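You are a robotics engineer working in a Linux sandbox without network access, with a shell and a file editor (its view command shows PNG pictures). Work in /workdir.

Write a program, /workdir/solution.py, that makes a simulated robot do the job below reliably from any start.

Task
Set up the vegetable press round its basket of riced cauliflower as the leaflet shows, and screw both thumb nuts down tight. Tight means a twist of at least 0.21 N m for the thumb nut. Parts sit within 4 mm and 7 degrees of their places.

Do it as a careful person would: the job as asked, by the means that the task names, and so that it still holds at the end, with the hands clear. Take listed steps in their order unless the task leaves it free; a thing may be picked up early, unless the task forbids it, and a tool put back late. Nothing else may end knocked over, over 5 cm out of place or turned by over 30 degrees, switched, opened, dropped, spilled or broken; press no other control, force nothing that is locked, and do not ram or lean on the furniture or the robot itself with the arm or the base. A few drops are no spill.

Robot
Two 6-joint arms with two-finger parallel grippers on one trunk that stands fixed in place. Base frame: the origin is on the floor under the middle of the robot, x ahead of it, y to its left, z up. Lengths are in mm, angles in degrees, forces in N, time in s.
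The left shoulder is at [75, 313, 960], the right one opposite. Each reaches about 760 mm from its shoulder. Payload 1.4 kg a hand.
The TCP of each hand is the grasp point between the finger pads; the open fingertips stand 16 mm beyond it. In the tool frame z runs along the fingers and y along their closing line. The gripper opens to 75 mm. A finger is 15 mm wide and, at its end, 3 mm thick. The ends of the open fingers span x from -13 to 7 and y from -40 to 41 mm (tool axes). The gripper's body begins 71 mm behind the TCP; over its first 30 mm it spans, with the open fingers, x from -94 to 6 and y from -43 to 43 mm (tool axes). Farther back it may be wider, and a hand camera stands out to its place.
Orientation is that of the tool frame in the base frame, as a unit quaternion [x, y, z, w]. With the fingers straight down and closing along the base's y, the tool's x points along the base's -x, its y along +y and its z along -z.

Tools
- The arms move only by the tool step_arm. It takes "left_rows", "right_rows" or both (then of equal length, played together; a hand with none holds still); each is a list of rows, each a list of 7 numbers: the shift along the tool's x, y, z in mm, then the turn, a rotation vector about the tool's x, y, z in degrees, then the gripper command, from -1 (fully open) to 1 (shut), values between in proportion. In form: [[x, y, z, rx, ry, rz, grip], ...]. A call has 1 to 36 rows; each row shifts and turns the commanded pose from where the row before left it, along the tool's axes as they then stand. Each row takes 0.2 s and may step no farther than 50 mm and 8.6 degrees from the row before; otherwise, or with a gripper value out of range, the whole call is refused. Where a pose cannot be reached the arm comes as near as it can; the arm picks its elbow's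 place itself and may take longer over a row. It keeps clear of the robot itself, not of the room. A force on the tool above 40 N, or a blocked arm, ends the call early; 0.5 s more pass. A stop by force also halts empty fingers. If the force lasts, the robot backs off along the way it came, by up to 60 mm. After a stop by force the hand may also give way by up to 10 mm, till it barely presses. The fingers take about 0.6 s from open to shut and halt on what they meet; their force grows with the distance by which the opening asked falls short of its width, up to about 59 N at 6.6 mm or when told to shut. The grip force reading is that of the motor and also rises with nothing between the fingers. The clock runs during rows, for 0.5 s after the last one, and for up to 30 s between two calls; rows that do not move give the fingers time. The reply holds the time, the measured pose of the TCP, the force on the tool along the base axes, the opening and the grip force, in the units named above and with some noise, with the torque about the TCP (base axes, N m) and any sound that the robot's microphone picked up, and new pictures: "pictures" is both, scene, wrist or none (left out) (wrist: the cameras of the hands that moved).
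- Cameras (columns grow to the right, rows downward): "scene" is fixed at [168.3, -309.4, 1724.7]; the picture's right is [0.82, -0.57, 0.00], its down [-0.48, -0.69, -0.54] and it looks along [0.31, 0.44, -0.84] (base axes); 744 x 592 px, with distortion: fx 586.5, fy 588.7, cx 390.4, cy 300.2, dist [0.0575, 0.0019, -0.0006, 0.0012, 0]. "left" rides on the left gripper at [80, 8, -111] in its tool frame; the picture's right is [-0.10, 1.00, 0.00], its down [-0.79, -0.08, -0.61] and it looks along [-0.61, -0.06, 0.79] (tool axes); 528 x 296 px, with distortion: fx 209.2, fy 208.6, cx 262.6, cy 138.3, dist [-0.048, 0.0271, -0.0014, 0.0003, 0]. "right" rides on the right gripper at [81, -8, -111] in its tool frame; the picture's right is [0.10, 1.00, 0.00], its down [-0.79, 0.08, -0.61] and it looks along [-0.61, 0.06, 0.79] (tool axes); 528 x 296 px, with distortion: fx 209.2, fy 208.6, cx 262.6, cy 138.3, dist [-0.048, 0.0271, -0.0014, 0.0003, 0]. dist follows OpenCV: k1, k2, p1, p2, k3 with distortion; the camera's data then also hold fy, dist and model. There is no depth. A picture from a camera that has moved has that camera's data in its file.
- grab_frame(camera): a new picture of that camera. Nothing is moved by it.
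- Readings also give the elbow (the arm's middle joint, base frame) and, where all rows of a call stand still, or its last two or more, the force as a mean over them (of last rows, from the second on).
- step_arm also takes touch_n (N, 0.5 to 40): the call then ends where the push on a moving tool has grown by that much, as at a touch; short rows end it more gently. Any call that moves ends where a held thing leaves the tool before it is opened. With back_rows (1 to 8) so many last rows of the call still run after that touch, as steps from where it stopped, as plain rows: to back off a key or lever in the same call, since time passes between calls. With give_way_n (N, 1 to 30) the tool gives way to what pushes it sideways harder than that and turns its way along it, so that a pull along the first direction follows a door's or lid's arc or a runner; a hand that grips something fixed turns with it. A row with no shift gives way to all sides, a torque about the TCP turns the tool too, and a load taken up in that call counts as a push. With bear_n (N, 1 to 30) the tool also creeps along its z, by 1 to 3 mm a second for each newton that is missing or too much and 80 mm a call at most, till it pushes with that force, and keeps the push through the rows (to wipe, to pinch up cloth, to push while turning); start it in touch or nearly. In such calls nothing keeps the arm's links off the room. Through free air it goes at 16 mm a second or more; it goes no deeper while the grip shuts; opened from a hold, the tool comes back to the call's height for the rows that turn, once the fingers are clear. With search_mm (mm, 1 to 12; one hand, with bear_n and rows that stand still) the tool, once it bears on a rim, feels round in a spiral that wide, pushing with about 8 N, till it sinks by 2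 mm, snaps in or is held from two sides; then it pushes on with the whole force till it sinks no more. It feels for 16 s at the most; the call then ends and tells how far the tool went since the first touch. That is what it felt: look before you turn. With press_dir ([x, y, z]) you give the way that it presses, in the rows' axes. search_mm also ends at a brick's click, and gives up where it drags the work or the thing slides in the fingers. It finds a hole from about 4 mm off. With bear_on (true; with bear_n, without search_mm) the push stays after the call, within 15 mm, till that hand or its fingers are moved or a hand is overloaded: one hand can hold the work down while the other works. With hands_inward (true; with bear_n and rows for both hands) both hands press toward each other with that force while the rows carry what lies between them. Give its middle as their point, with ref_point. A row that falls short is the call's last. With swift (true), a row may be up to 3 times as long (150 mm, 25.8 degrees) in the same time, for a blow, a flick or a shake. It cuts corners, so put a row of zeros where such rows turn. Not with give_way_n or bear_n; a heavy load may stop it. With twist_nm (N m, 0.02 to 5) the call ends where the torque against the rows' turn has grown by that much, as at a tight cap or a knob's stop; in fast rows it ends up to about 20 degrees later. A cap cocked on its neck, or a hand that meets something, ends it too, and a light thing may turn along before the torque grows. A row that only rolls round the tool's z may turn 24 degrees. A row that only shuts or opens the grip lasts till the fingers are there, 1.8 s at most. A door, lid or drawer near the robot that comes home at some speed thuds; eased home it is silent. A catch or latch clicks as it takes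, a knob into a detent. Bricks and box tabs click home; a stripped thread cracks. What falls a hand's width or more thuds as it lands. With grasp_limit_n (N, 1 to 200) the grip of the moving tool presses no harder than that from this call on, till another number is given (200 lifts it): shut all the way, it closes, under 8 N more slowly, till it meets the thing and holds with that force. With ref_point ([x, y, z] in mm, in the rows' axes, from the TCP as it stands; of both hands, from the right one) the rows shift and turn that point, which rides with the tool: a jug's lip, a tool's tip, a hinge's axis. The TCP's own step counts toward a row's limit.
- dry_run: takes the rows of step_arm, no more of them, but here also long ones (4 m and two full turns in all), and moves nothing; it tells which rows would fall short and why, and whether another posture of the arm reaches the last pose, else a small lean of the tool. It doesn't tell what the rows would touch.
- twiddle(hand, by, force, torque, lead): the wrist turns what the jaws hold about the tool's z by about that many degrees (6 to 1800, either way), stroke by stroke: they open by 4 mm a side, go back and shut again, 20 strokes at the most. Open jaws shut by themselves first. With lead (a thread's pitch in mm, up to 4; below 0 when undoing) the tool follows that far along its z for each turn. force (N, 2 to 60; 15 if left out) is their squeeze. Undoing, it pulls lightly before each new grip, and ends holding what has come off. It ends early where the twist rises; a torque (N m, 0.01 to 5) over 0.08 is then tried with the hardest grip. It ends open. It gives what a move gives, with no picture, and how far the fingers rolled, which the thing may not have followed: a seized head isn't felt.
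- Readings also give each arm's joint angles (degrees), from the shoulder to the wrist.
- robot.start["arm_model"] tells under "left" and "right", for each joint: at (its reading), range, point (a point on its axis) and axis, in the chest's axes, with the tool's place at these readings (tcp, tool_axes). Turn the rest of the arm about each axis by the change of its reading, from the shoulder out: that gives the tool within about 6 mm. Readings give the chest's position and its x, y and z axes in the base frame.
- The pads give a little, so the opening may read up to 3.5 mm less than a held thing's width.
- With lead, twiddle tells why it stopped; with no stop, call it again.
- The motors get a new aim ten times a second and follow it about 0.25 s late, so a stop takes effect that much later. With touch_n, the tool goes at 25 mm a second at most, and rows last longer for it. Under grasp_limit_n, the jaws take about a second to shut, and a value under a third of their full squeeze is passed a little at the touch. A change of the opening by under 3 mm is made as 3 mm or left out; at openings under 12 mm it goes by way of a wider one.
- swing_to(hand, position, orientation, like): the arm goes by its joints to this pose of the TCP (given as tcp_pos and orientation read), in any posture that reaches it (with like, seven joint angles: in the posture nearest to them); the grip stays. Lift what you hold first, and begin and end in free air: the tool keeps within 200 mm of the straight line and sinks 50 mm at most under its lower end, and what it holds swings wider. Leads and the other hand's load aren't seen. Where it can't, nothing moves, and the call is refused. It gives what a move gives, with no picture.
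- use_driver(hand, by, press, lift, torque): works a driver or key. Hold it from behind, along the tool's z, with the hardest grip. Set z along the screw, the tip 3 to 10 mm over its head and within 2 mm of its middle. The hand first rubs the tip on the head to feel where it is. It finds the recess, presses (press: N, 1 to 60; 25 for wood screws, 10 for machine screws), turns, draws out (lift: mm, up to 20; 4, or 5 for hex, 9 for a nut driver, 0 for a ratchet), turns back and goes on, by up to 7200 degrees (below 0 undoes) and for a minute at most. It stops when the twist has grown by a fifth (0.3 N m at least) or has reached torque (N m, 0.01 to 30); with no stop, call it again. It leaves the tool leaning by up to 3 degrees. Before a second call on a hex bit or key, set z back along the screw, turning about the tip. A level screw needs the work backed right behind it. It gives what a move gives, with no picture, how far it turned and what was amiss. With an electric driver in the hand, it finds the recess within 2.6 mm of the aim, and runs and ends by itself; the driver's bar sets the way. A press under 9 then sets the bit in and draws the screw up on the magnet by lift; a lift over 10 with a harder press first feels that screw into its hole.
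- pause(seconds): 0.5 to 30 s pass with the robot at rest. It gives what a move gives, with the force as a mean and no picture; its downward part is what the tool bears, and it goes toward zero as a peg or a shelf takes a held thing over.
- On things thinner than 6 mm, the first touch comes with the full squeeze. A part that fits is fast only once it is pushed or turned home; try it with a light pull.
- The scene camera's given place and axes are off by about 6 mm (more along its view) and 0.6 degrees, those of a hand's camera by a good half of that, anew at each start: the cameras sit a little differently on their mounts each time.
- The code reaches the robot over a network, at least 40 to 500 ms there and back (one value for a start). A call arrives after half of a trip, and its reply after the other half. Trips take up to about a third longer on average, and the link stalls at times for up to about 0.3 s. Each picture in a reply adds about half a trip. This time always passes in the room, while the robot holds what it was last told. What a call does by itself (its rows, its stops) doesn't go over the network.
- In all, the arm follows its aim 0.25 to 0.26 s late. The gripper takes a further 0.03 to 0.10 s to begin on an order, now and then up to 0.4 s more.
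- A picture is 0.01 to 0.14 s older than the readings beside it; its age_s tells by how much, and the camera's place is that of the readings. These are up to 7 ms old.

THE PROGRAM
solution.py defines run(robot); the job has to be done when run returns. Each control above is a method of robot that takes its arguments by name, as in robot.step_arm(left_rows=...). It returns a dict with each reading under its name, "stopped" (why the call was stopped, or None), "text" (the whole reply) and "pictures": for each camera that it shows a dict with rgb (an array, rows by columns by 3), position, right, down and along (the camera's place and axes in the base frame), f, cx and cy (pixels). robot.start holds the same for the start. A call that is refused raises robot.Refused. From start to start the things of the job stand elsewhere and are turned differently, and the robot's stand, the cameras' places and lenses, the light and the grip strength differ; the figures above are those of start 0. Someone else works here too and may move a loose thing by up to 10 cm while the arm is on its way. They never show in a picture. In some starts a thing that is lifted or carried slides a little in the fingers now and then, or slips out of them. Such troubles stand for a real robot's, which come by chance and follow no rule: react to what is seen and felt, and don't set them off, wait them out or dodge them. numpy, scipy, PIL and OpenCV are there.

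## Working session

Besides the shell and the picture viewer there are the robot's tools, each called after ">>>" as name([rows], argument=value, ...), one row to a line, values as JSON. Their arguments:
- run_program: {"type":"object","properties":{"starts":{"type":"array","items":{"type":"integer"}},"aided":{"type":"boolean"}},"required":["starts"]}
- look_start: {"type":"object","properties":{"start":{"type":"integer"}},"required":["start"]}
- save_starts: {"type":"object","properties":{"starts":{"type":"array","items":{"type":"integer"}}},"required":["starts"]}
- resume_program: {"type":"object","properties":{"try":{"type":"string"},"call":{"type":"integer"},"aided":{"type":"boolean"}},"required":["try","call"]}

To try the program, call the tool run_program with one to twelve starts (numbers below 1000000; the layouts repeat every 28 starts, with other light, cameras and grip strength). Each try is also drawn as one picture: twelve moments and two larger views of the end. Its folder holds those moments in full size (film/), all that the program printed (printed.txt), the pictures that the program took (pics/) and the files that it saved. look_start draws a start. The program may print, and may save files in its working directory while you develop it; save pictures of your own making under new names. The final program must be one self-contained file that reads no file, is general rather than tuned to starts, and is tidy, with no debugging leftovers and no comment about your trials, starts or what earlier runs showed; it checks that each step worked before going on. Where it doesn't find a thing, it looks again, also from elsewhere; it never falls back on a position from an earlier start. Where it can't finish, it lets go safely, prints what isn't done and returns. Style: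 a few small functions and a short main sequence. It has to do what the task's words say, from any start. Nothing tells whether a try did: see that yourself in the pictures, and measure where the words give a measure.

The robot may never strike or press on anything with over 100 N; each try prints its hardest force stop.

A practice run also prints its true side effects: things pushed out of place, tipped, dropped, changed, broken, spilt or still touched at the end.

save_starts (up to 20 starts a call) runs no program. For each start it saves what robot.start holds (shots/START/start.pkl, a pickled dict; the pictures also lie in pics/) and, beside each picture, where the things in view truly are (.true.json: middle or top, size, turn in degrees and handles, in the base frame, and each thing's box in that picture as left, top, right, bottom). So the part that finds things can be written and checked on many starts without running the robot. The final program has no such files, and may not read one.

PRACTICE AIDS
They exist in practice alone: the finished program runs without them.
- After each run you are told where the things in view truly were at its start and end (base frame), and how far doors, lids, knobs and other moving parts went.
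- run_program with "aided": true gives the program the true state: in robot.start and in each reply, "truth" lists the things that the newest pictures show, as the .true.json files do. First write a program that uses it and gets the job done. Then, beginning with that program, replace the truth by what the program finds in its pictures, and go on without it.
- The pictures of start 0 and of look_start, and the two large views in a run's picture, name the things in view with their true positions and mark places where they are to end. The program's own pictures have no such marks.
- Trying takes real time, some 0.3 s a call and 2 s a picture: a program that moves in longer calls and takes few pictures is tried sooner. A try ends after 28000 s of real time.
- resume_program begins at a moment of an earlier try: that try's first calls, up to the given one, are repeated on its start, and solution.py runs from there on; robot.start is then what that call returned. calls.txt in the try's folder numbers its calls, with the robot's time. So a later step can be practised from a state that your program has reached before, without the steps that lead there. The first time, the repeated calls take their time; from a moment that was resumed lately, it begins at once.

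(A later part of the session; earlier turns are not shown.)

```bash
cd /workdir && cat src/e_plan.py src/d_bench.py
```

```text
# ---------------------------------------------------------------- planning how to hold and move a part

# How thick a part is where it is gripped, how high, how deep the fingers may reach beyond, and how far off its axis.
Grip = namedtuple('Grip', 'width heights depths asides alongs', defaults=((0,), (0,)))
GRIPS = {
    'drip pan': Grip(3.5, (24,), (12,), (66.2, -66.2)),
    'drain grid': Grip(4.2, (24,), (8,), (48.1, -48.1)),
    'basket': Grip(3, (74,), (16,), (43.5, -43.5)),
    'press plate': Grip(21, (26,), (6,)),
    'pusher block': Grip(42, (44,), (8,)),
    'cross bar': Grip(36, (12,), (4,), alongs=(0, 20, -20)),
    'spring': Grip(17, (26,), (6, 1.5)),
    'collar': Grip(22, (7.5,), (0,)),
    'thumb nut': Grip(32, (17, 14), (3,)),
}
PLAY = 12  # how much wider than a part the fingers open
BACK_OFF = frame(z=-30)
RELAY = 2.5  # putting a part down on its way weighs as much as this risk
Leg = namedtuple('Leg', 'risk arm hold goal')


def holds(name):
    """Poses of the part in the tool's frame in which it can be held, and their drawbacks."""
    grip = GRIPS[name]
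    tilt, height, depth, aside, along = combos(np.arange(-90, 141, 5), *grip[1:])
    tools = frame(along, aside, height, pitch=202 - tilt) @ frame(z=depth, pitch=-22) @ inv(PAD)
    return inv(tools), ((tilt - 22) / 70) ** 2 + abs(along) / 100 + (grip.depths[0] - depth + grip.heights[0] - height) / 15


def spins(part):
    """Turns that leave the part looking the same."""
    flips = (0, 180) if part.name in ('pusher block', 'cross bar', 'spring', 'collar') else (0,)
    flip, yaw = combos(flips, np.arange(0, 360, 180 if part.name == 'cross bar' else 10))
    return frame(z=part.height / 2, pitch=flip, yaw=yaw) @ frame(z=-part.height / 2)


def access(bench, arm, part, pose, rise, some_holds):
    """For each hold, the tool's best pose to lift the part by the rise from that pose, or to lower it there, and its risk."""
    obstacles = bench.besides(part) + [Thing(part.name, pose)]
    # A thin wall or a spring can be taken with the fingers canted: it lines up with them as they shut.
    spin, cant = combos(range(len(spins(part))), (0, 10, -10, 20, -20) if pose is part.pose and GRIPS[part.name].width < 20 else 0)
    tools = pose @ spins(part)[spin] @ inv(some_holds)[:, None] @ frame(z=8, roll=cant) @ frame(z=-8)
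    gaps, free = np.full(tools.shape[:2] + (3,), 999.), (tools[..., 2, 2] < .2) & (arm.spare(tools) > 1)
    for way in (tools, frame(z=rise) @ tools, tools @ BACK_OFF, frame(z=rise / 2) @ tools):
        if free.any():
            gaps[free] = np.minimum(gaps[free], arm.gaps(way[free], obstacles, GRIPS[part.name].width + PLAY))
            free &= (gaps > [6, 3, -1.5]).all(-1)
    risks = np.where(free, np.exp(-gaps.clip(-5) / [30, 12, 3]) @ [2, 2, 1.3] + abs(cant) / 20, np.inf)
    return tools[np.arange(len(tools)), risks.argmin(1)], risks.min(1)


def rests(bench, part, count):
    """Free, level places on and between the boards where the part can be put down."""
    draw, (left, right) = RNG.uniform, (board.pose for board in bench.boards)
    pitch = RNG.choice((0, 0, min(LEANS[part.name], key=lambda angle: abs(angle - lean(part.pose)))), 1000)
    poses = stepped(left, draw(-.1, 1.1, (1000, 1)) * step_between(left, right)) @ frame(draw(-110, 80, 1000), pitch=pitch, yaw=draw(0, 360, 1000))
    points = np.hstack([carry(poses, part.skin()) + shift for shift in np.transpose(combos((-12, 12), (-12, 12), 0))])
    floors = ground(points, bench.slabs)
    lifts = (floors - points[..., 2]).max(1)
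    room = np.min([thing.distance(points + np.outer(lifts, [0, 0, 1])[:, None]) for thing in [bench.base] + bench.loose if thing is not part], (0, 2))
    return (frame(z=lifts) @ poses)[(np.ptp(floors, 1) == 0) & (room > 15)][:count]


def first_leg(bench, part, stations, rise):
    """The first leg of the least risky way by which the part gets to the last station, from that high above it."""
    (some_holds, drawbacks), poses = holds(part.name), [part.pose, *stations]
    found = [[access(bench, arm, part, pose, rise if pose is poses[-1] else 30, some_holds) for arm in bench.arms] for pose in poses]
    risks = np.array([[risk for _, risk in row] for row in found])
    # A small part rights itself if it is let go a little askew, as if it were in a neighbouring hold.
    askew = norm(step_between(*(some_holds[k] for k in combos(*2 * [range(len(some_holds))]))), axis=1).reshape(len(some_holds), -1)
    changes = np.where(askew < (17 if part.size < 25 else 1), (askew / 15) ** 2, np.inf) + risks[..., None, :]
    legs = risks[:, None] + np.concatenate([changes[:-1].min(-1) + RELAY, risks[-1:]]) + drawbacks
    for hold in part.failed_holds:
        legs[0] += .6 * np.exp(-(norm(step_between(hold, some_holds), axis=1) / 20) ** 2)
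    onward = np.r_[np.full(len(stations), np.inf), 0]
    for _ in range(3):
        onward[1:-1] = (legs.min((2, 3)) + onward).min(1)[1:-1]
    totals = legs[0] + onward[:, None, None]
    station, arm, hold = np.unravel_index(totals.argmin(), totals.shape)
    goal = found[station][arm][0][changes[station, arm, hold].argmin()] @ some_holds[hold]
    return Leg(totals.min(), bench.arms[arm], some_holds[hold], goal if station < len(stations) else None)


class Seat:
    """A part's place in the press. Heights are those of its foot above the table."""

    def __init__(self, bench, name, x, mouth, bottom):
        self.bench, self.name, self.x, self.mouth, self.bottom = bench, name, x, mouth, bottom
        self.safe = max(bottom, mouth - 30)  # from here on the part finds its way by itself
        self.rise = mouth - self.safe + 12

    def at(self, height):
        return self.bench.base.pose @ frame(self.x, 0, height)

    def leg(self, part, relays=0):
        return first_leg(self.bench, part, [*rests(self.bench, part, relays), self.at(self.safe)], self.rise)


# The leaflet's steps: how high each part's foot is where it first meets the press, and in its place.
STEPS = {'drip pan': (36, 30), 'drain grid': (51, 34), 'basket': (58, 40), 'press plate': (111, 90), 'pusher block': (124, 100),
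         'cross bar': (235, 160), 'spring': (235, 178), 'collar': (235, 213.5), 'thumb nut': (235, 229.5)}
PAIRED = 'spring', 'collar', 'thumb nut'


def seats_for(bench, name):
    return [Seat(bench, name, x, *STEPS[name]) for x in ((ROD_X, -ROD_X) if name in PAIRED else (0,))]


# ---------------------------------------------------------------- the bench

# Poses of the left tool (x, y, yaw, tilt) high above everything; the right one's are their mirror images.
LOOKOUTS = [(230, 200, 20, 18), (250, 170, -15, 18), (280, 200, -70, 24), (260, 260, -40, 17), (250, 300, 0, 16)]
SURE = .55  # the likeness of a part from afar that needs no closer look
LOOSE_SPREAD = np.array([4, 4, 4, 3, 3, 3])


def lookout(arm, x, y, yaw, tilt):
    return frame(x, arm.side * y, 1050, pitch=180 - tilt, yaw=arm.side * yaw)


class Bench:
    """The two arms and what they have found out about the things on the table."""

    def __init__(self, robot):
        self.arms = left, right = Arm(robot, 'left'), Arm(robot, 'right')
        left.other, right.other = right, left
        self.furniture = [Thing('stand', frame())]
        self.base, self.boards, self.loose, self.fitted = None, [], [], []
        self.disturbed = False  # whether the last fitted part may have been knocked out of its seat

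    @property
    def things(self):
        return self.slabs + self.loose + self.fitted

    @property
    def slabs(self):
        return [self.base] + self.boards

    def besides(self, part):
        return [thing for thing in self.furniture + self.things if thing is not part]

    def obstacles(self, arm):
        return self.besides(arm.load) + [arm.other]

    def move(self, arm, goal):
        arm.follow(arm.route(goal, self.obstacles(arm)))

    def park(self, arm):
        """Takes the arm up and back, and aside if the press stands before it."""
        aside = np.clip((arm.side * self.base.pose[1, 3] - 80) / 3, 0, 60)
        goal = arm.root @ frame(yaw=arm.side * aside) @ inv(arm.root) @ lookout(arm, *LOOKOUTS[-1])
        if norm(step_between(arm.pose, goal)) > 30:
            self.move(arm, goal)

    def nearer_arm(self, point):
        """The arm that is nearer to the point, with the other one out of its way."""
        arm = self.arms[int(point[1] < 0)]
        self.park(arm.other)
        return arm

    def viewpoints(self, arm, target, distance, freedom):
        """Free poses of the tool from which its camera faces the target; with more freedom they are farther off and more askance."""
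        draw, count = RNG.uniform, 1200 * freedom ** 2
        poses = frame(pitch=180 - draw(-10, 60, count), yaw=heading(target - arm.root[:3, 3]) + draw(-80, 80, count))
        poses = poses @ frame(roll=draw(-15, 15, count) * freedom)
        aims = arm.mount @ frame(roll=draw(10, 19, count) * 170 / distance, pitch=draw(-14, 14, count) * freedom)
        poses[:, :3, 3] = target - (poses @ aims @ frame(z=distance * (1 + draw(0, 1, count) ** (2 / freedom))))[:, :3, 3]
        return poses[(arm.gaps(poses, self.obstacles(arm), OPEN).min(1) > 26 - 4 * freedom) & (poses[:, 2, 3] > TABLE + 75)]

    def watch(self, arm, target, distance, earlier=(), stretched=False):
        """Moves the arm's camera to a clear view of the target that differs from the earlier views."""
        for freedom in (1, 2, 3):
            poses = self.viewpoints(arm, target, distance, freedom)
            if len(poses) < 3 * (3 - freedom):
                continue
            rays = (poses @ arm.mount)[:, :3, 3] - target
            lengths = norm(rays, axis=1)
            rays /= lengths[:, None]
            sight = target + rays[:, None] * np.arange(50, distance, 12)[:, None]
            merit = np.min([obstacle.distance(sight) for obstacle in self.obstacles(arm)], (0, 2)).clip(-15, 15) / 20 - lengths / distance
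            merit += 2 * rays[:, 2].clip(0, .6) - norm(poses[:, :3, 3] - arm.pose[:3, 3], axis=1) / 1500
            merit += stretch(arm.read_joints(poses)) * (.8 if stretched else -.4)
            for view in earlier:
                before = view.camera[:3, 3] - target
                merit += norm(np.cross(rays, before / norm(before)), axis=1) * 1.5 / len(earlier)
            for pose in poses[np.argsort(-merit)[:2]]:
                with suppress(Failed):
                    self.move(arm, pose)
                    arm.set_opening(OPEN)
                    return arm.look()
        raise Failed(f'the {arm.name} hand finds no place to look from')

    def look_out(self, turn):
        """Views of the whole table from high above, with the hands turned outwards by that much."""
        views = []
        for arm in self.arms:
            for place in LOOKOUTS:
                arm.follow([lookout(arm, *np.add(place, [0, 2 * turn, turn, 0]))])
                views.append(arm.look())
        return views

    def find_slabs(self):
        """Looks from high above, from elsewhere if need be, until the base and the boards are found; returns the views."""
        views = []
        for arm in self.arms:
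            arm.follow([frame(*arm.pose[:2, 3], 1050, pitch=155), lookout(arm, *LOOKOUTS[-1])])
        for turn in (0, 12, 24):
            views += self.look_out(turn)
            with suppress(Failed):
                self.find_base(views)
                self.find_furniture(views)
                return views
        raise Failed('the base and the boards are not all to be seen')

    def find_base(self, views):
        """Finds the red base, and from it how far the arms' readings are off."""
        own = {arm: [view for view in views if view.arm is arm] for arm in self.arms}
        for arm in self.arms:
            arm.errors[:] = 0
            calibrate_mount(arm, own[arm])
        self.base = Thing('base', slab_poses(views, 'base', np.arange(-90, 90, 4))[0])
        poses = [calibrate_roughly(arm, own[arm], self.base) for arm in self.arms]
        self.base.pose = stepped(poses[0], step_between(*poses) / 2)
        for arm, pose in zip(self.arms, poses):
            arm.errors[6:12] = step_between(arm.root, self.base.pose @ inv(pose) @ arm.root)
            calibrate_colours(arm, own[arm], self.base)
        calibrate(self.arms, views, [self.base], [], (3, 3, 2, 2, 1.5, 1.5))

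    def find_furniture(self, views):
        """Finds the green boards on both sides, the leaflet behind the left one, and how far to the right the room may end."""
        self.boards = []
        for side in (1, -1):
            poses = slab_poses(views, 'board', np.arange(-44, 45, 4), lambda grid: side * grid[..., 1] > side * self.base.pose[1, 3])
            edges = outline(SHAPES['board'], np.array([0, 0, 300]), 25)
            supports = sum(view.support(inv(view.camera) @ poses, edges, 3).sum(1) for view in views)
            boards = Thing('board', poses[0]), Thing('board', poses[supports.argmax()])
            self.boards.append(max(boards, key=lambda board: slide_into_place(views, board, [15, 15, 4], np.repeat([6, 4, 2, 1], 2))))
        leaflet = Thing('leaflet', self.boards[0].pose @ frame(195, pitch=31))
        slide_into_place(views, leaflet, [15, 25, 4], np.repeat([9, 6, 4, 2, 1], 2))
        self.furniture += [leaflet, Thing('wall', self.boards[1].pose @ frame(y=-390))]

    def look_over(self):
        """Views of the press, of both boards and of the table round them."""
        views = []
        for arm, board in zip(self.arms, self.boards):
            self.park(arm.other)
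            for count in range(4):
                views.append(self.watch(arm, self.base.pose[:3, 3] + [0, 0, 50], 290, views[-1 - count:], stretched=count == 3))
            for x, y in ((-130, -100), (30, -100), (170, -100), (130, 70), (0, 150), (-110, 80)):
                views.append(self.watch(arm, (board.pose @ [x, arm.side * y, 10, 1])[:3], 250, views[-1:], stretched=True))
        return views

    def survey(self):
        """Looks over the table, first from above and then from closer by, and finds all the parts."""
        views = self.find_slabs()
        self.furniture.append(Thing('unseen parts', frame(600, 0, TABLE)))
        views += self.look_over()
        self.furniture.pop()
        calibrate(self.arms, views, self.slabs, self.slabs, (5, 4, 3, 3))
        for arm in self.arms:
            calibrate_elbow(arm, views, self.slabs)
        calibrate(self.arms, views, self.slabs, self.slabs, (3, 2, 2, 1.5, 1.5))
        guesses = [self.guess(name, views, self.places) for name in LEANS for _ in range(1 + (name in PAIRED))]
        for likely, part in guesses:
            if likely < SURE and not self.inspect(part):
                self.seek(part, views, 3)

    @property
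    def places(self):
        """Points all over the part of the table where things may lie."""
        grid = table_grid(7, TABLE)
        return grid[np.min([slab.distance(grid) for slab in self.slabs], 0) < 150]

    def guess(self, name, views, places):
        """Adds the likeliest such part near the places to the loose ones; returns its likeness and the part."""
        likely, pose = spot(views, name, places, self.slabs, self.furniture + self.things)
        self.loose.append(Thing(name, pose))
        return likely, self.loose[-1]

    def circle_round(self, target, distance, landmarks, count=2):
        """Views of the target from different sides, each corrected by the landmarks."""
        arm, views = self.nearer_arm(target), []
        for _ in range(count):
            views.append(self.watch(arm, target, distance, views))
            anchor(views[-1], landmarks, self.things)
        return views

    def inspect(self, part):
        """Looks closely at a part and corrects its pose; returns the views if each of them bears it out."""
        others = self.besides(part)
        for _ in range(3):
            views = self.circle_round(part.middle, part.viewing_distance, self.slabs)
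            refine(views, part, others, LOOSE_SPREAD, (4, 3, 2, 1))
            guesses = [(likeness(views, part.name, part.centred[None], others, 1)[0], part.pose),
                       spot(views, part.name, part.middle + RNG.normal(0, 20 + part.radius / 1.5, (2500, 3)), self.slabs, others)]
            likely, part.pose = max(guesses, key=lambda guess: guess[0])
            if likely < .35:
                return None
            match = refine(views, part, others, LOOSE_SPREAD / 2, (2, 1, 1))
            weakest = min(likeness([view], part.name, part.centred[None], others, 1.5) + matcher([view], part, others)(part.pose, 1) for view in views)
            if likely + match > .76 and weakest > .4:
                return views

    def seek(self, part, views, tries):
        """Inspects the places where the views make a part likeliest, one after the other; returns close views once it is found."""
        places = self.places
        for _ in range(tries):
            part.pose = spot(views, part.name, places, self.slabs, self.besides(part))[1]
            places = places[part.distance(places + [0, 0, 15]) > 20]
            if close_views := self.inspect(part):
                return close_views

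    def locate(self, part):
        """Returns close views of a part. If it isn't where it was, it is sought nearby, and then everywhere."""
        last_seen = np.r_[part.middle[:2], TABLE + 20]
        views = self.inspect(part) or self.seek(part, self.circle_round(last_seen, 300, self.slabs, 3), 2)
        views = views or self.seek(part, self.look_over(), 4)
        if not views:
            raise Failed(f'the {part.name} is not to be found')
        return views
```

```bash
cd /workdir && cat src/c_sight.py src/c_spot.py
```

```text
# ---------------------------------------------------------------- matching shapes to pictures

def hidden(shape, points, eye):
    """Which points the solids hide from the eye, all in the shape's frame."""
    rays = eye - points + 1e-6
    covered = np.zeros(points.shape[:-1], bool)

    def between(axis, low, high):
        a, b = (low + .15 - points[..., axis]) / rays[..., axis], (high - .15 - points[..., axis]) / rays[..., axis]
        return np.minimum(a, b), np.maximum(a, b)

    def within(x, radius):
        start, square = points[..., :2] - [x, 0], (rays[..., :2] ** 2).sum(-1)
        middle = -(start * rays[..., :2]).sum(-1) / square
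        half = np.sqrt(np.maximum(middle ** 2 - ((start ** 2).sum(-1) - radius ** 2) / square, 0))
        return middle - half, middle + half

    for solid in shape:
        if isinstance(solid, Box):
            spans, bore = [between(0, -solid.half_x, solid.half_x), between(1, -solid.half_y, solid.half_y)], (9, 9)
        else:
            spans, bore = [within(solid.x, solid.radius - .15)], within(solid.x, solid.bore + .15)
        enter, leave = np.swapaxes(spans + [between(2, solid.low, solid.high)], 0, 1)
        enter, leave = enter.max(0).clip(0), leave.min(0).clip(None, 1)
        covered |= (leave > enter) & ((bore[0] > enter) | (bore[1] < leave))
    return covered


def straight(a, b, spacing):
    """Points along an edge, each followed by the edge's direction."""
    a, b = np.array(a, float), np.array(b, float)
    count = 1 + int(norm(b - a) / spacing)
    return np.c_[a + np.outer((np.arange(count) + .5) / count, b - a), np.tile((b - a) / norm(b - a), (count, 1))]


def circle(x, radius, z, spacing):
    around = np.linspace(0, 2 * np.pi, max(10, int(2 * np.pi * radius / spacing)), False)
    cos, sin = np.cos(around), np.sin(around)
    return np.stack([x + radius * cos, radius * sin, 0 * cos + z, -sin, cos, 0 * cos], 1)


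def outline(shape, eye, spacing):
    """The edges of a shape that the eye can see."""
    edges = []
    for solid in shape:
        levels = solid.low, solid.high
        if isinstance(solid, Box):
            posts = np.array([[1, 1], [-1, 1], [-1, -1], [1, -1]]) * solid[:2]
            edges += [straight([*a, z], [*b, z], spacing) for a, b in zip(posts, np.roll(posts, 1, 0)) for z in levels]
        else:
            towards = eye[:2] - [solid.x, 0]
            sides = np.radians(heading(towards)) + np.array([1, -1]) * np.arccos(min(1, solid.radius / norm(towards)))
            posts = np.c_[solid.x + solid.radius * np.cos(sides), solid.radius * np.sin(sides)]
            edges += [circle(solid.x, solid.radius, z, spacing) for z in np.linspace(*levels, solid.rings)]
            edges += [circle(solid.x, solid.bore, z, spacing) for z in levels if solid.bore]
        edges += [straight([*post, solid.low], [*post, solid.high], spacing) for post in posts]
    edges = np.vstack(edges)
    return edges[~hidden(shape, edges[:, :3], eye)]


def finger_outline(width):
    edges = []
    for side in (1, -1):
        outer = [[FRONT, side * (width / 2 + thickness), z] for z, thickness, _ in BLADE[:-1]]
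        inner = [[back, side * width / 2, z] for z, _, back in BLADE[:-1]]
        chain = outer[::-1] + [[FRONT, side * width / 2, BLADE[0, 0]]] + inner
        edges += [straight(a, b, 2) for a, b in zip(chain, chain[1:])]
    return np.vstack(edges)


def sample(image, pixels, method=cv2.INTER_LINEAR):
    grid = pixels.reshape(-1, pixels.shape[-2], 2).astype(np.float32)
    values = [cv2.remap(image, part, None, method) for part in np.array_split(grid, 1 + len(grid) // 30000)]
    return np.concatenate(values).reshape(pixels.shape[:-1] + image.shape[2:])


# Warmth, pinkness, lightness and mottling of each thing: their usual values and their spreads.
TONES = np.float32([[39, 13, -52, 0], [52, -91, 39, 0], [0, 65, 0, 0], [0, 0, 0, 65]]).T
COLOURS = {
    'table': ((45, 0, -6, -107), (11, 4, 38, 33)),
    'board': ((3, -10, -15, -117), (3.5, 2.7, 30, 33)),
    'base': ((41, 44, -69, -102), (17, 17, 41, 54)),
    'clutter': ((14, -2, -40, -80), (20, 14, 46, 120)),
    'drain grid': ((12, -56, -30, -26), (7, 12, 34, 63)),
    'drip pan': ((3, 0, -20, -107), (5.5, 4.7, 45, 52)),
    'basket': ((20, -4, -60, -74), (9.5, 3.6, 24, 36)),
    'press plate': ((10, -1, 28, -106), (4.4, 2.5, 30, 40)),
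    'pusher block': ((28, 10, -88, -104), (10, 3.8, 40, 50)),
    'cross bar': ((48, 4, -62, -106), (6, 3, 40, 44)),
    'spring': ((11, 1, -51, 51), (7, 2.8, 28, 20)),
    'collar': ((58, -16, -36, 46), (27, 7.4, 65, 46)),
    'thumb nut': ((2, 2, -100, -28), (8, 3.3, 38, 52)),
}
BACKGROUND = 'table', 'board', 'base', 'clutter', 'drain grid'


def tones_of(colours):
    """Turns red, green, blue and mottling into measures that change little with the light."""
    return np.log((colours + 15) / (370 - colours)) @ TONES


def density(tones, names):
    """How common these tones are on the named things."""
    total = 0
    for usual, spread in (np.float32(COLOURS[name]) for name in names):
        total += (1 + (tones - usual) ** 2 @ spread ** -2 / 6) ** -5 / spread.prod()
    return total


class View:
    """A picture from a hand's camera, with the arm's readings at that moment."""

    def __init__(self, arm, picture):
        self.arm, self.picture, self.width = arm, picture, arm.width
        self.joints, self.error, self.other_arm = arm.joints, np.zeros(6), arm.other.balls(arm.other.pose, arm.other.width)
        rgb = picture['rgb'][:204]
        lab = cv2.cvtColor(np.float32(rgb) / 255, cv2.COLOR_RGB2Lab)
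        mottling = cv2.morphologyEx(cv2.GaussianBlur(abs(lab - cv2.medianBlur(lab, 5))[..., 0], (0, 0), 1), cv2.MORPH_OPEN, np.ones((5, 5)))
        self.colours = np.dstack([rgb, 255 * np.tanh(mottling / 2)]).astype(np.uint8)
        self.mask_fingers()
        smooth = cv2.GaussianBlur(lab * np.float32([1, 1.5, 1.5]), (0, 0), .7) / 32
        dx, dy = cv2.Scharr(smooth, -1, 1, 0), cv2.Scharr(smooth, -1, 0, 1)
        xx, xy, yy = (dx * dx).sum(-1), 2 * (dx * dy).sum(-1), (dy * dy).sum(-1)
        peak = cv2.dilate(xx + yy, np.ones((5, 5))) + 3 * np.median(xx + yy) + 2
        self.tensor, self.field = np.dstack([xx, xy, yy]), np.dstack([(xx - yy) / peak, xy / peak])
        self.fields, self.maps = {}, {}

    def mask_fingers(self):
        self.clear = np.zeros(self.colours.shape[:2], np.uint8)
        self.clear[2:-2, 2:-2] = 1
        for side in (1, -1):
            hull = np.array([[x, side * (self.width / 2 + y), z + 2] for z, thickness, back in BLADE
                             for x in (FRONT + 1, back) for y in (-2, thickness + 3)])
            cv2.fillConvexPoly(self.clear, cv2.convexHull(self.project(carry(inv(self.arm.mount), hull)).astype(np.int32)), 0)

    def coloured_like(self, name):
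        """How surely each pixel has the colour of that thing rather than that of the background."""
        if name not in self.maps:
            tones = tones_of(self.colours * self.arm.balance)
            self.maps = {name: density(tones, [name]) / (density(tones, {name, *BACKGROUND}) + 1e-9)}
        return self.maps[name]

    @cached_property
    def pits(self):
        """How plainly each pixel belongs to a small dark hole, and to such a hole in wood."""
        light = cv2.GaussianBlur(np.float32(self.colours[..., 1]), (0, 0), .7)
        strokes = np.ones((1, 15)), np.ones((15, 1)), np.eye(11), np.eye(11)[::-1]
        rim = np.min([cv2.morphologyEx(light, cv2.MORPH_CLOSE, np.uint8(stroke)) for stroke in strokes], 0)
        pits = np.tanh(4 * (rim - light) / (rim + 25)) ** 2
        warmth, pinkness, *_ = cv2.split(tones_of(cv2.blur(self.colours, (15, 15)) * self.arm.balance))
        return np.dstack([cv2.blur(pits, (3, 3)), cv2.dilate(pits * ((warmth > 20) & (abs(pinkness - 2) < 12)), np.ones((3, 3)))])

    @property
    def camera(self):
        return stepped(self.arm.tool_pose(self.joints) @ self.arm.mount, self.error)

    def project(self, points):
        """Pixels of points that are given in the camera's frame."""
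        lens = self.picture
        k1, k2, p1, p2 = lens['dist'][:4]
        depth = points[..., 2].clip(5)
        x, y = points[..., 0] / depth, points[..., 1] / depth
        square = x * x + y * y
        scale = 1 + square * (k1 + k2 * square) + 2 * (p1 * y + p2 * x)
        return np.stack([lens['f'] * (x * scale + p2 * square) + lens['cx'], lens['fy'] * (y * scale + p1 * square) + lens['cy']], -1)

    def trace(self, pose, edges):
        """Pixels and normals of the edges of something at that pose in the camera's frame."""
        pixels = self.project(carry(pose, edges[..., :3]))
        along = self.project(carry(pose, edges[..., :3] + edges[..., 3:] / 2)) - pixels + 1e-9
        return pixels, along[..., ::-1] * [1, -1] / norm(along, axis=-1, keepdims=True)

    def support(self, pose, edges, blur, mottled=False):
        """How plainly the picture shows each edge, give or take the blur: 1 at best, 0 by chance."""
        if blur not in self.fields:
            self.fields = {blur: cv2.GaussianBlur(self.field, (0, 0), blur) * np.hypot(1, blur / .9, dtype=np.float32)}
        pixels, normals = self.trace(pose.astype(np.float32), edges.astype(np.float32))
        field, x, y = sample(self.fields[blur], pixels), normals[..., 0], normals[..., 1]
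        support = (field[..., 0] * (x * x - y * y) + field[..., 1] * 2 * x * y).clip(-.5, 1)
        return support + sample(self.colours, pixels)[..., 3] / 365 - .5 if mottled else support

    def nearest_edges(self, pixels, normals, reach):
        """How far along each normal the likeliest edge lies, and how much to trust it."""
        shifts, (x, y) = np.arange(-reach - 1, reach + 1.1, .25), normals.T
        tensors = sample(self.tensor, pixels[:, None] + shifts[:, None] * normals[:, None])
        profile = np.sqrt(abs((tensors * np.c_[x * x, x * y, y * y][:, None]).sum(-1)))
        profile = cv2.GaussianBlur(profile, (9, 1), 1.6)
        before, here, after = profile[:, :-2], profile[:, 1:-1], profile[:, 2:]
        merit = (here > before) * (here >= after) * here / (here + 4) * np.exp(-1.4 * (shifts[1:-1] / reach) ** 2)
        best = np.arange(len(pixels)), merit.argmax(1)
        before, here, after = before[best], here[best], after[best]
        fraction = ((before - after) / (before - 2 * here + after - 1e-6)).clip(-1, 1)
        return shifts[best[1] + 1] + fraction / 8, (merit[best] > 0) * here ** 2 / (here ** 2 + 9)

    def shows(self, points, things):
        """Which points lie in the picture, hidden neither by an arm nor by one of the things."""
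        camera, (middles, radii) = self.camera, self.other_arm
        rays, middles = carry(inv(camera), points), carry(inv(camera), middles)
        shown = sample(self.clear, self.project(rays[:, None]))[:, 0] > 0
        rays, points = rays[shown], points[shown]
        squares, products = (rays ** 2).sum(1, keepdims=True), rays @ middles.T
        share = (products / squares).clip(0, 1)
        covered = (share * (share * squares - 2 * products) < (radii + 2.5) ** 2 - (middles ** 2).sum(1)).any(1)
        for thing in things:
            middle = (inv(camera) @ [*thing.middle, 1])[:3]
            near = middle @ middle - (rays @ middle) ** 2 / squares[:, 0] < thing.size ** 2
            if near.any():
                covered[near] |= hidden(thing.shape, carry(inv(thing.pose), points[near]), (inv(thing.pose) @ camera)[:3, 3])
        shown[shown] = ~covered
        return shown

    def edges(self, thing, things=(), coarse=1):
        """The edges of a thing that are in sight among the other things."""
        edges = outline(thing.shape, (inv(thing.pose) @ self.camera)[:3, 3], coarse * (1 + thing.radius / 30))
        return edges[self.shows(carry(thing.pose, edges[:, :3]), [other for other in things if other is not thing])]


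def climb(score, middle, spread, blurs, count=300):
    """Random search for the values with the best score, which narrows as the blur shrinks."""
    scatter = np.diag(np.square(spread))
    for blur in blurs:
        trials = RNG.multivariate_normal(middle, scatter, count)
        best = trials[np.argsort(-score(trials, blur))[:count // 15]]
        middle, scatter = best.mean(0), .75 * (best - middle).T @ (best - middle) / len(best) + .15 * scatter
    return middle


def fit(sightings, poses_for, values, spread, reaches):
    """Adjusts values until the sighted edges lie on edges of the pictures.

    A sighting is a view and the edges of something in it; poses_for(values) gives each sighting's pose
    in its camera's frame. The spread tells how far from zero each value may be expected.
    """
    values, prior = np.array(values, float), np.diag(np.asarray(spread, float) ** -2)
    for reach in reaches:
        poses = poses_for(values)
        slopes = np.stack([step_between(poses, poses_for(values + nudge)) * 100 for nudge in np.eye(len(values)) / 100], -1)
        rows = [np.zeros((0, len(values) + 2))]
        for (view, edges), pose, slope in zip(sightings, poses, slopes):
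            if len(edges):
                pixels, normals = view.trace(pose, edges)
                moved = view.project(carry(stepped(pose, np.eye(6) / 100), edges[:, :3])) - pixels
                rows.append(np.column_stack([(100 * moved * normals).sum(-1).T @ slope, *view.nearest_edges(pixels, normals, reach)]))
        rows, change = np.vstack(rows), 0 * values
        effect, misses, trust = rows[:, :-2], rows[:, -2], rows[:, -1]
        for _ in range(5):
            weighted = effect.T * trust / (1 + ((misses - effect @ change) / (.3 * reach)) ** 2)
            change = np.linalg.solve(weighted @ effect + prior, weighted @ misses - prior @ values)
        values += change
    return values


def matcher(views, thing, things=(), coarse=2):
    """A function that tells how well the views bear out the thing at poses near its own."""
    sightings = [(view, inv(view.camera), view.edges(thing, things, coarse)) for view in views]
    count = 8 + sum(len(edges) for *_, edges in sightings)
    return lambda poses, blur: sum((view.support(seen @ poses, edges, blur, thing.name == 'spring').sum(-1) for view, seen, edges in sightings if len(edges)),
                                   np.zeros(poses.shape[:-2])) / count


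VIEW_SPREAD = np.array([.8, .8, .8, .15, .15, .15])


def refine(views, thing, things, spread, blurs):
    """Moves the thing, within about the spread, to where the views show it; returns how well they do."""
    match, rough = matcher(views, thing, things), Thing(thing.name, thing.pose)
    nudge = climb(lambda nudges, blur: match(rough.nudged(nudges), blur) - .004 * ((nudges / spread) ** 2).sum(1), np.zeros(6), spread, blurs)
    thing.pose, cameras = rough.nudged(nudge), np.array([view.camera for view in views])
    values = fit([(view, view.edges(thing, things)) for view in views],
                 lambda values: inv(stepped(cameras, values[6:].reshape(-1, 6))) @ rough.nudged(values[:6]),
                 np.r_[nudge, np.zeros(6 * len(views))], np.r_[spread, np.tile(VIEW_SPREAD, len(views) - 1), VIEW_SPREAD / 4], (2, 1.5, 1.5, 1))
    thing.pose = rough.nudged(values[:6])
    return matcher(views, thing, things)(thing.pose, 1)


def anchor(view, landmarks, things):
    """Corrects the pose of the view's camera by where the landmarks appear."""
    camera, poses = view.camera, np.array([landmark.pose for landmark in landmarks])
    view.error = fit([(view, view.edges(landmark, things)) for landmark in landmarks], lambda error: inv(stepped(camera, error)) @ poses,
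                     np.zeros(6), VIEW_SPREAD, (4, 4, 3, 2, 1.5, 1.5))


def table_grid(spacing, height):
    x, y = np.mgrid[100:860:spacing, -720:760:spacing]
    return np.dstack([x, y, 0 * x + height]).astype(float)


def slab_poses(views, name, yaws, allowed=lambda grid: True):
    """The poses in which the top of a slab covers a patch of its colour, the best first."""
    slab = SHAPES[name][0]
    grid, votes, counts = table_grid(8, TABLE + slab.high), 0, .5
    for view in views:
        pixels = view.project(carry(inv(view.camera), grid))
        votes += sample(view.clear, pixels) * (sample(view.coloured_like(name), pixels) * allowed(grid) - .3)
        counts += sample(view.clear, pixels)
    around = np.dstack([*np.mgrid[-240:241:8, -240:241:8], np.zeros((61, 61))])
    masks = [(abs(carry(frame(yaw=-yaw), around)[..., :2]) < slab[:2]).all(-1) for yaw in yaws]
    scores = np.array([cv2.filter2D(votes / counts, -1, mask / mask.sum(), borderType=cv2.BORDER_CONSTANT) for mask in masks])
    if scores.max() < .08:
        raise Failed(f'the {name} is not to be seen')
    turn, row, column = np.unravel_index(np.argsort(-scores, None)[:min((scores > .6 * scores.max()).sum(), 20000)], scores.shape)
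    return frame(*grid[row, column, :2].T, TABLE, yaw=yaws[turn])


# ---------------------------------------------------------------- calibration

ERROR_SPREAD = np.array([.7, 1, 1, 2.5, 2.5, 2, 10, 6, 5, .5, 1.5, .01, 3, 3, 5, .25, .25, .25, 4])


def slid(pose, values):
    """The pose, slid and turned on the table."""
    return frame(*pose[:3, 3]) @ frame(values[..., 0], values[..., 1], yaw=values[..., 2]) @ frame(*-pose[:3, 3]) @ pose


def slide_into_place(views, thing, spread, blurs, things=()):
    """Slides the thing on the table to where the views show it; returns how well they do."""
    match = matcher(views, thing, things, 3)
    thing.pose = slid(thing.pose, climb(lambda slides, blur: match(slid(thing.pose, slides), blur), np.zeros(3), spread, blurs))
    return match(thing.pose, 1)


def calibrate_colours(arm, views, base):
    """Finds the camera's white balance from the table and the boards beside the base."""
    points = base.pose[:3, 3] + np.transpose(combos(np.arange(-70, 200, 12), np.arange(-400, 400, 12), 0))
    colours = np.vstack([sample(view.colours, view.project(carry(inv(view.camera), points)))[view.shows(points, [base])] for view in views])
    casts = np.float32(np.transpose(combos(np.arange(-20, 21), 0, np.arange(-20, 21), 0))) / 100
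    odds = [np.log1p(density(tones_of(colours * np.exp(cast)), ['board', 'table']) * 5e5).mean() - 3 * cast @ cast for cast in casts]
    arm.balance = np.exp(casts[np.argmax(odds)])


def calibrate_mount(arm, views):
    """Finds where the camera sits from where the fingers appear."""
    shifts = np.stack(combos(np.arange(-10, 11), np.arange(-10, 11), np.arange(-15, 16, 3), 0, 0, 0), 1)
    tools = inv(stepped(arm.read_mount, shifts))
    scores = sum(view.support(tools, finger_outline(view.width)[::3], 1).mean(1) for view in views)
    arm.errors[12:18] = shifts[scores.argmax()]
    for view in views:
        view.mask_fingers()


def calibrate_roughly(arm, views, base):
    """Searches for the arm's errors and the base's pose that explain the views; returns that pose."""
    known, edges = arm.errors[6:], [outline(base.shape, (inv(base.pose) @ view.camera)[:3, 3], 25) for view in views]

    def score(trials, blur):
        arm.errors = np.c_[trials[:, :6], np.tile(known, (len(trials), 1))]
        poses = slid(base.pose, trials[:, 6:])
        return np.mean([view.support(inv(view.camera) @ poses, some, blur).mean(1) for view, some in zip(views, edges)], 0)

    best = climb(score, np.zeros(9), np.r_[ERROR_SPREAD[:6], 15, 15, 5], np.repeat([9, 6, 4, 3, 2, 1], 4), 900)
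    arm.errors = np.r_[best[:6], known]
    return slid(base.pose, best[6:])


def calibrate_elbow(arm, views, landmarks):
    """Searches for the error of the stretched elbow that explains the views."""
    views, scores = [view for view in views if view.arm is arm and stretch(view.joints)], {}
    for error in np.linspace(-3, 3, 25):
        arm.errors[18] = error
        scores[error] = sum(matcher(views, landmark)(landmark.pose, 1.5) for landmark in landmarks) - error ** 2 / 50
    arm.errors[18] = max(scores, key=scores.get)


def calibrate(arms, views, landmarks, things, reaches):
    """Fits the arms' errors and the landmarks' places on the table to all the views."""
    starts = [landmark.pose for landmark in landmarks]
    views = [view for arm in arms for view in views if view.arm is arm]

    def poses_for(values):
        cameras = []
        for arm, errors in zip(arms, values[:38].reshape(2, 19)):
            arm.errors = errors.copy()
            cameras += list(inv(arm.tool_pose(np.array([view.joints for view in views if view.arm is arm])) @ arm.mount))
        for landmark, start, slide in zip(landmarks, starts, values[38:].reshape(-1, 3)):
            landmark.pose = slid(start, slide)
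        tools = {arm: inv(arm.mount) for arm in arms}
        return np.concatenate([cameras @ landmark.pose for landmark in landmarks] + [[tools[view.arm] for view in views]])

    sightings = [(view, view.edges(landmark, things)) for landmark in landmarks for view in views]
    sightings += [(view, finger_outline(view.width)[::3]) for view in views]
    values = np.concatenate([arm.errors for arm in arms] + [np.zeros(3 * len(landmarks))])
    poses_for(fit(sightings, poses_for, values, np.r_[ERROR_SPREAD, ERROR_SPREAD, [50, 50, 20] * len(landmarks)] / 5, reaches))


# ---------------------------------------------------------------- spotting loose parts

# The angles by which each part can lie tipped on level ground.
LEANS = {'drain grid': (0,), 'basket': (0,), 'drip pan': (0,), 'press plate': (0,), 'pusher block': (0, 90), 'collar': (0, 0, 90),
         'thumb nut': (0, 46, 90, 180), 'spring': (0, 90, 90), 'cross bar': (0,)}
EYES = frame(*combos(0, 0, 0, 0, np.arange(6, 180, 12), np.arange(0, 360, 20)))


@cache
def templates(name):
    """What a part shows to each side, from its middle.

    That is 32 edges in order all round; 16 points on the part, 16 beside it and the mouth of its bore; and how rich in edges the side is.
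    """
    part, rings, patches, lengths = Thing(name, frame()), [], [], []
    shape, margin = part.shape[:1] if name == 'cross bar' else part.shape, 3 + part.size / 12
    steps = np.linspace(-1, 1, 45) * (part.size + margin)
    screen = np.dstack([*np.meshgrid(steps, steps), np.zeros((45, 45))])

    def evenly(points, count):
        return points[np.argsort(heading(points[:, :3] @ axes))[np.linspace(0, len(points), count, False).astype(int)]]

    for axes in EYES[:, :3, :3]:
        eye, points = part.middle + 300 * axes[:, 2], screen @ axes.T
        edges = outline(shape, eye, .7 + part.radius / 30) - [*part.middle, 0, 0, 0]
        edges = edges[np.unique((edges[:, :3] @ axes[:, :2] * 12 / part.size).round(), axis=0, return_index=True)[1]]
        rings.append(evenly(edges, 32))
        lengths.append(len(edges))
        away = distance_transform_edt(~hidden(shape, 2 * (part.middle + points) - eye, eye), steps[1] - steps[0])
        patches.append([*evenly(points[away == 0], 16), *evenly(points[abs(away / margin - 1) < .25], 16), np.sign(axes[2, 2]) * part.middle])
    return np.float32(rings), np.float32(patches), lengths / np.mean(lengths) - 1


def pitted(views, points, things):
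    """How plainly the views show a hole at each point; a point that none of them shows stays doubtful."""
    total, weights = np.full(len(points), .06), np.full(len(points), .3)
    for view in views:
        shown = view.shows(points, things)
        if shown.any():
            seen = carry(inv(view.camera), points[shown])
            weight = (250 / norm(seen, axis=1).clip(250)) ** 2
            total[shown] += weight * sample(view.pits, view.project(seen[:, None]))[:, 0, 1]
            weights[shown] += weight
    return total / weights


def likeness(views, name, poses, things, blur):
    """How well the views bear out a part's edges all round, its colour and its holes, with its middle at each of many poses."""
    total, weights = np.zeros((len(poses), 8)), np.full((len(poses), 1), .4)
    for view in views:
        shown = view.shows(poses[:, :3, 3], things)
        if shown.any():
            seen = np.float32(inv(view.camera) @ poses[shown])
            sides = ((seen[:, None, :3, 3] @ seen[:, :3, :3])[:, 0] @ np.float32(EYES[:, :3, 2].T)).argmin(1)
            edges, points, richness = (template[sides] for template in templates(name))
            quarters, pixels = view.support(seen, edges, blur).reshape(-1, 4, 8).mean(2), view.project(carry(seen, points))
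            tints = sample(view.coloured_like(name), pixels[:, :32]).reshape(-1, 2, 16).mean(2)
            weight = (250 / norm(seen[:, :3, 3:], axis=1).clip(250)) ** 2
            total[shown] += weight * np.c_[quarters, tints, sample(view.pits, pixels[:, 32:])[..., 0], richness]
            weights[shown] += weight
    *quarters, inside, outside, bore, richness = (total / weights).T
    scores = (np.mean(quarters, 0) + np.min(quarters, 0)) * np.minimum(.25 + inside, .5) + .5 * inside - .3 * outside
    if name in ('collar', 'thumb nut'):
        scores += .2 * (bore - .4) + .3 * richness
    if name == 'cross bar':
        holes = [pitted(views, (poses @ [x, 0, 9, 1])[:, :3], things) for x in (ROD_X, -ROD_X)]
        scores = .33 * scores + .35 * (np.mean(holes, 0) + np.min(holes, 0))
    return scores


def ground(points, slabs):
    """The height of the table, or of a slab on it, under each point."""
    heights = np.full(points.shape[:-1], float(TABLE))
    for slab in slabs:
        box = slab.shape[0]
        heights[(abs((points - slab.pose[:3, 3]) @ slab.pose[:3, :2]) < box[:2]).all(-1)] = TABLE + box.high + ROUNDING
    return heights


def in_batches(function, values):
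    return np.concatenate([function(batch) for batch in np.array_split(values, 1 + len(values) // 2500)])


def spot(views, name, places, slabs, things):
    """The likeness and the pose of the likeliest such part that rests near one of the places and is none of the things."""
    part = Thing(name, frame())
    skin = part.skin() - part.middle

    def thrown(somewhere):
        pitch = RNG.choice(LEANS[name], len(somewhere)) + RNG.normal(0, 200 / part.size, len(somewhere))
        return frame(*somewhere[:, :2].T, pitch=pitch, yaw=RNG.uniform(0, 360, len(somewhere)))

    def drop_and_rate(poses):
        points = carry(np.float32(poses), np.float32(skin))
        floors = ground(points, slabs)
        lifts = (floors - points[..., 2]).max(1)
        poses[:, 2, 3] += lifts * (abs(lifts) > 1.5)
        askew = abs(lean(poses)[:, None] - LEANS[name]).min(1) - 500 / part.size * (np.ptp(floors, 1) > 0)
        free = np.min([thing.distance(poses[:, :3, 3] + [0, 0, 3]) for thing in things], 0) > 5.5
        free &= cdist(poses[:, :3, 3], [thing.middle for thing in things]).min(1) > 15
        return np.where(free, likeness(views, name, poses, things, blur) - (askew - 3).clip(0, 20) / part.size / 10, -9)

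    if name == 'cross bar':
        holes = np.repeat(places * [1, 1, 0], 8, 0) + RNG.uniform([-4, -4, TABLE + 16], [4, 4, TABLE + 30], (8 * len(places), 3))
        holes = holes[np.argsort(-in_batches(lambda batch: pitted(views, batch, things), holes))[:200]]
        poses = thrown(np.repeat(holes, 150, 0)) @ frame(ROD_X)
    else:
        poses = thrown(np.repeat(places, len(LEANS[name]), 0))
    for blur, count in zip(np.geomspace(2 + min(part.size, 70) / 25, 1, 9), (300, 100, 60, 40, 30, 20, 20, 10, 10)):
        scores = in_batches(drop_and_rate, poses)
        ranked = poses[np.argsort(-scores)]
        kinds = np.c_[ranked[:, :2, 3] / 25, ranked[:, :3, 2] * 1.2].round()
        best = ranked[np.sort(np.unique(kinds, axis=0, return_index=True)[1])[:count]]
        parents = np.resize(best, (int(300 * count ** .5), 4, 4))
        nudges = frame(*RNG.normal(0, blur * np.r_[1.2, 1.2, .5, np.array([35, 35, 70]) / part.size], (len(parents), 6)).T)
        children = rigid((nudges @ parents)[:, :3, :3], (nudges + parents)[:, :3, 3])
        poses = np.concatenate([best, children, thrown(children[:10 * count, :3, 3])])
    return scores.max(), best[0] @ frame(z=-part.height / 2)
```

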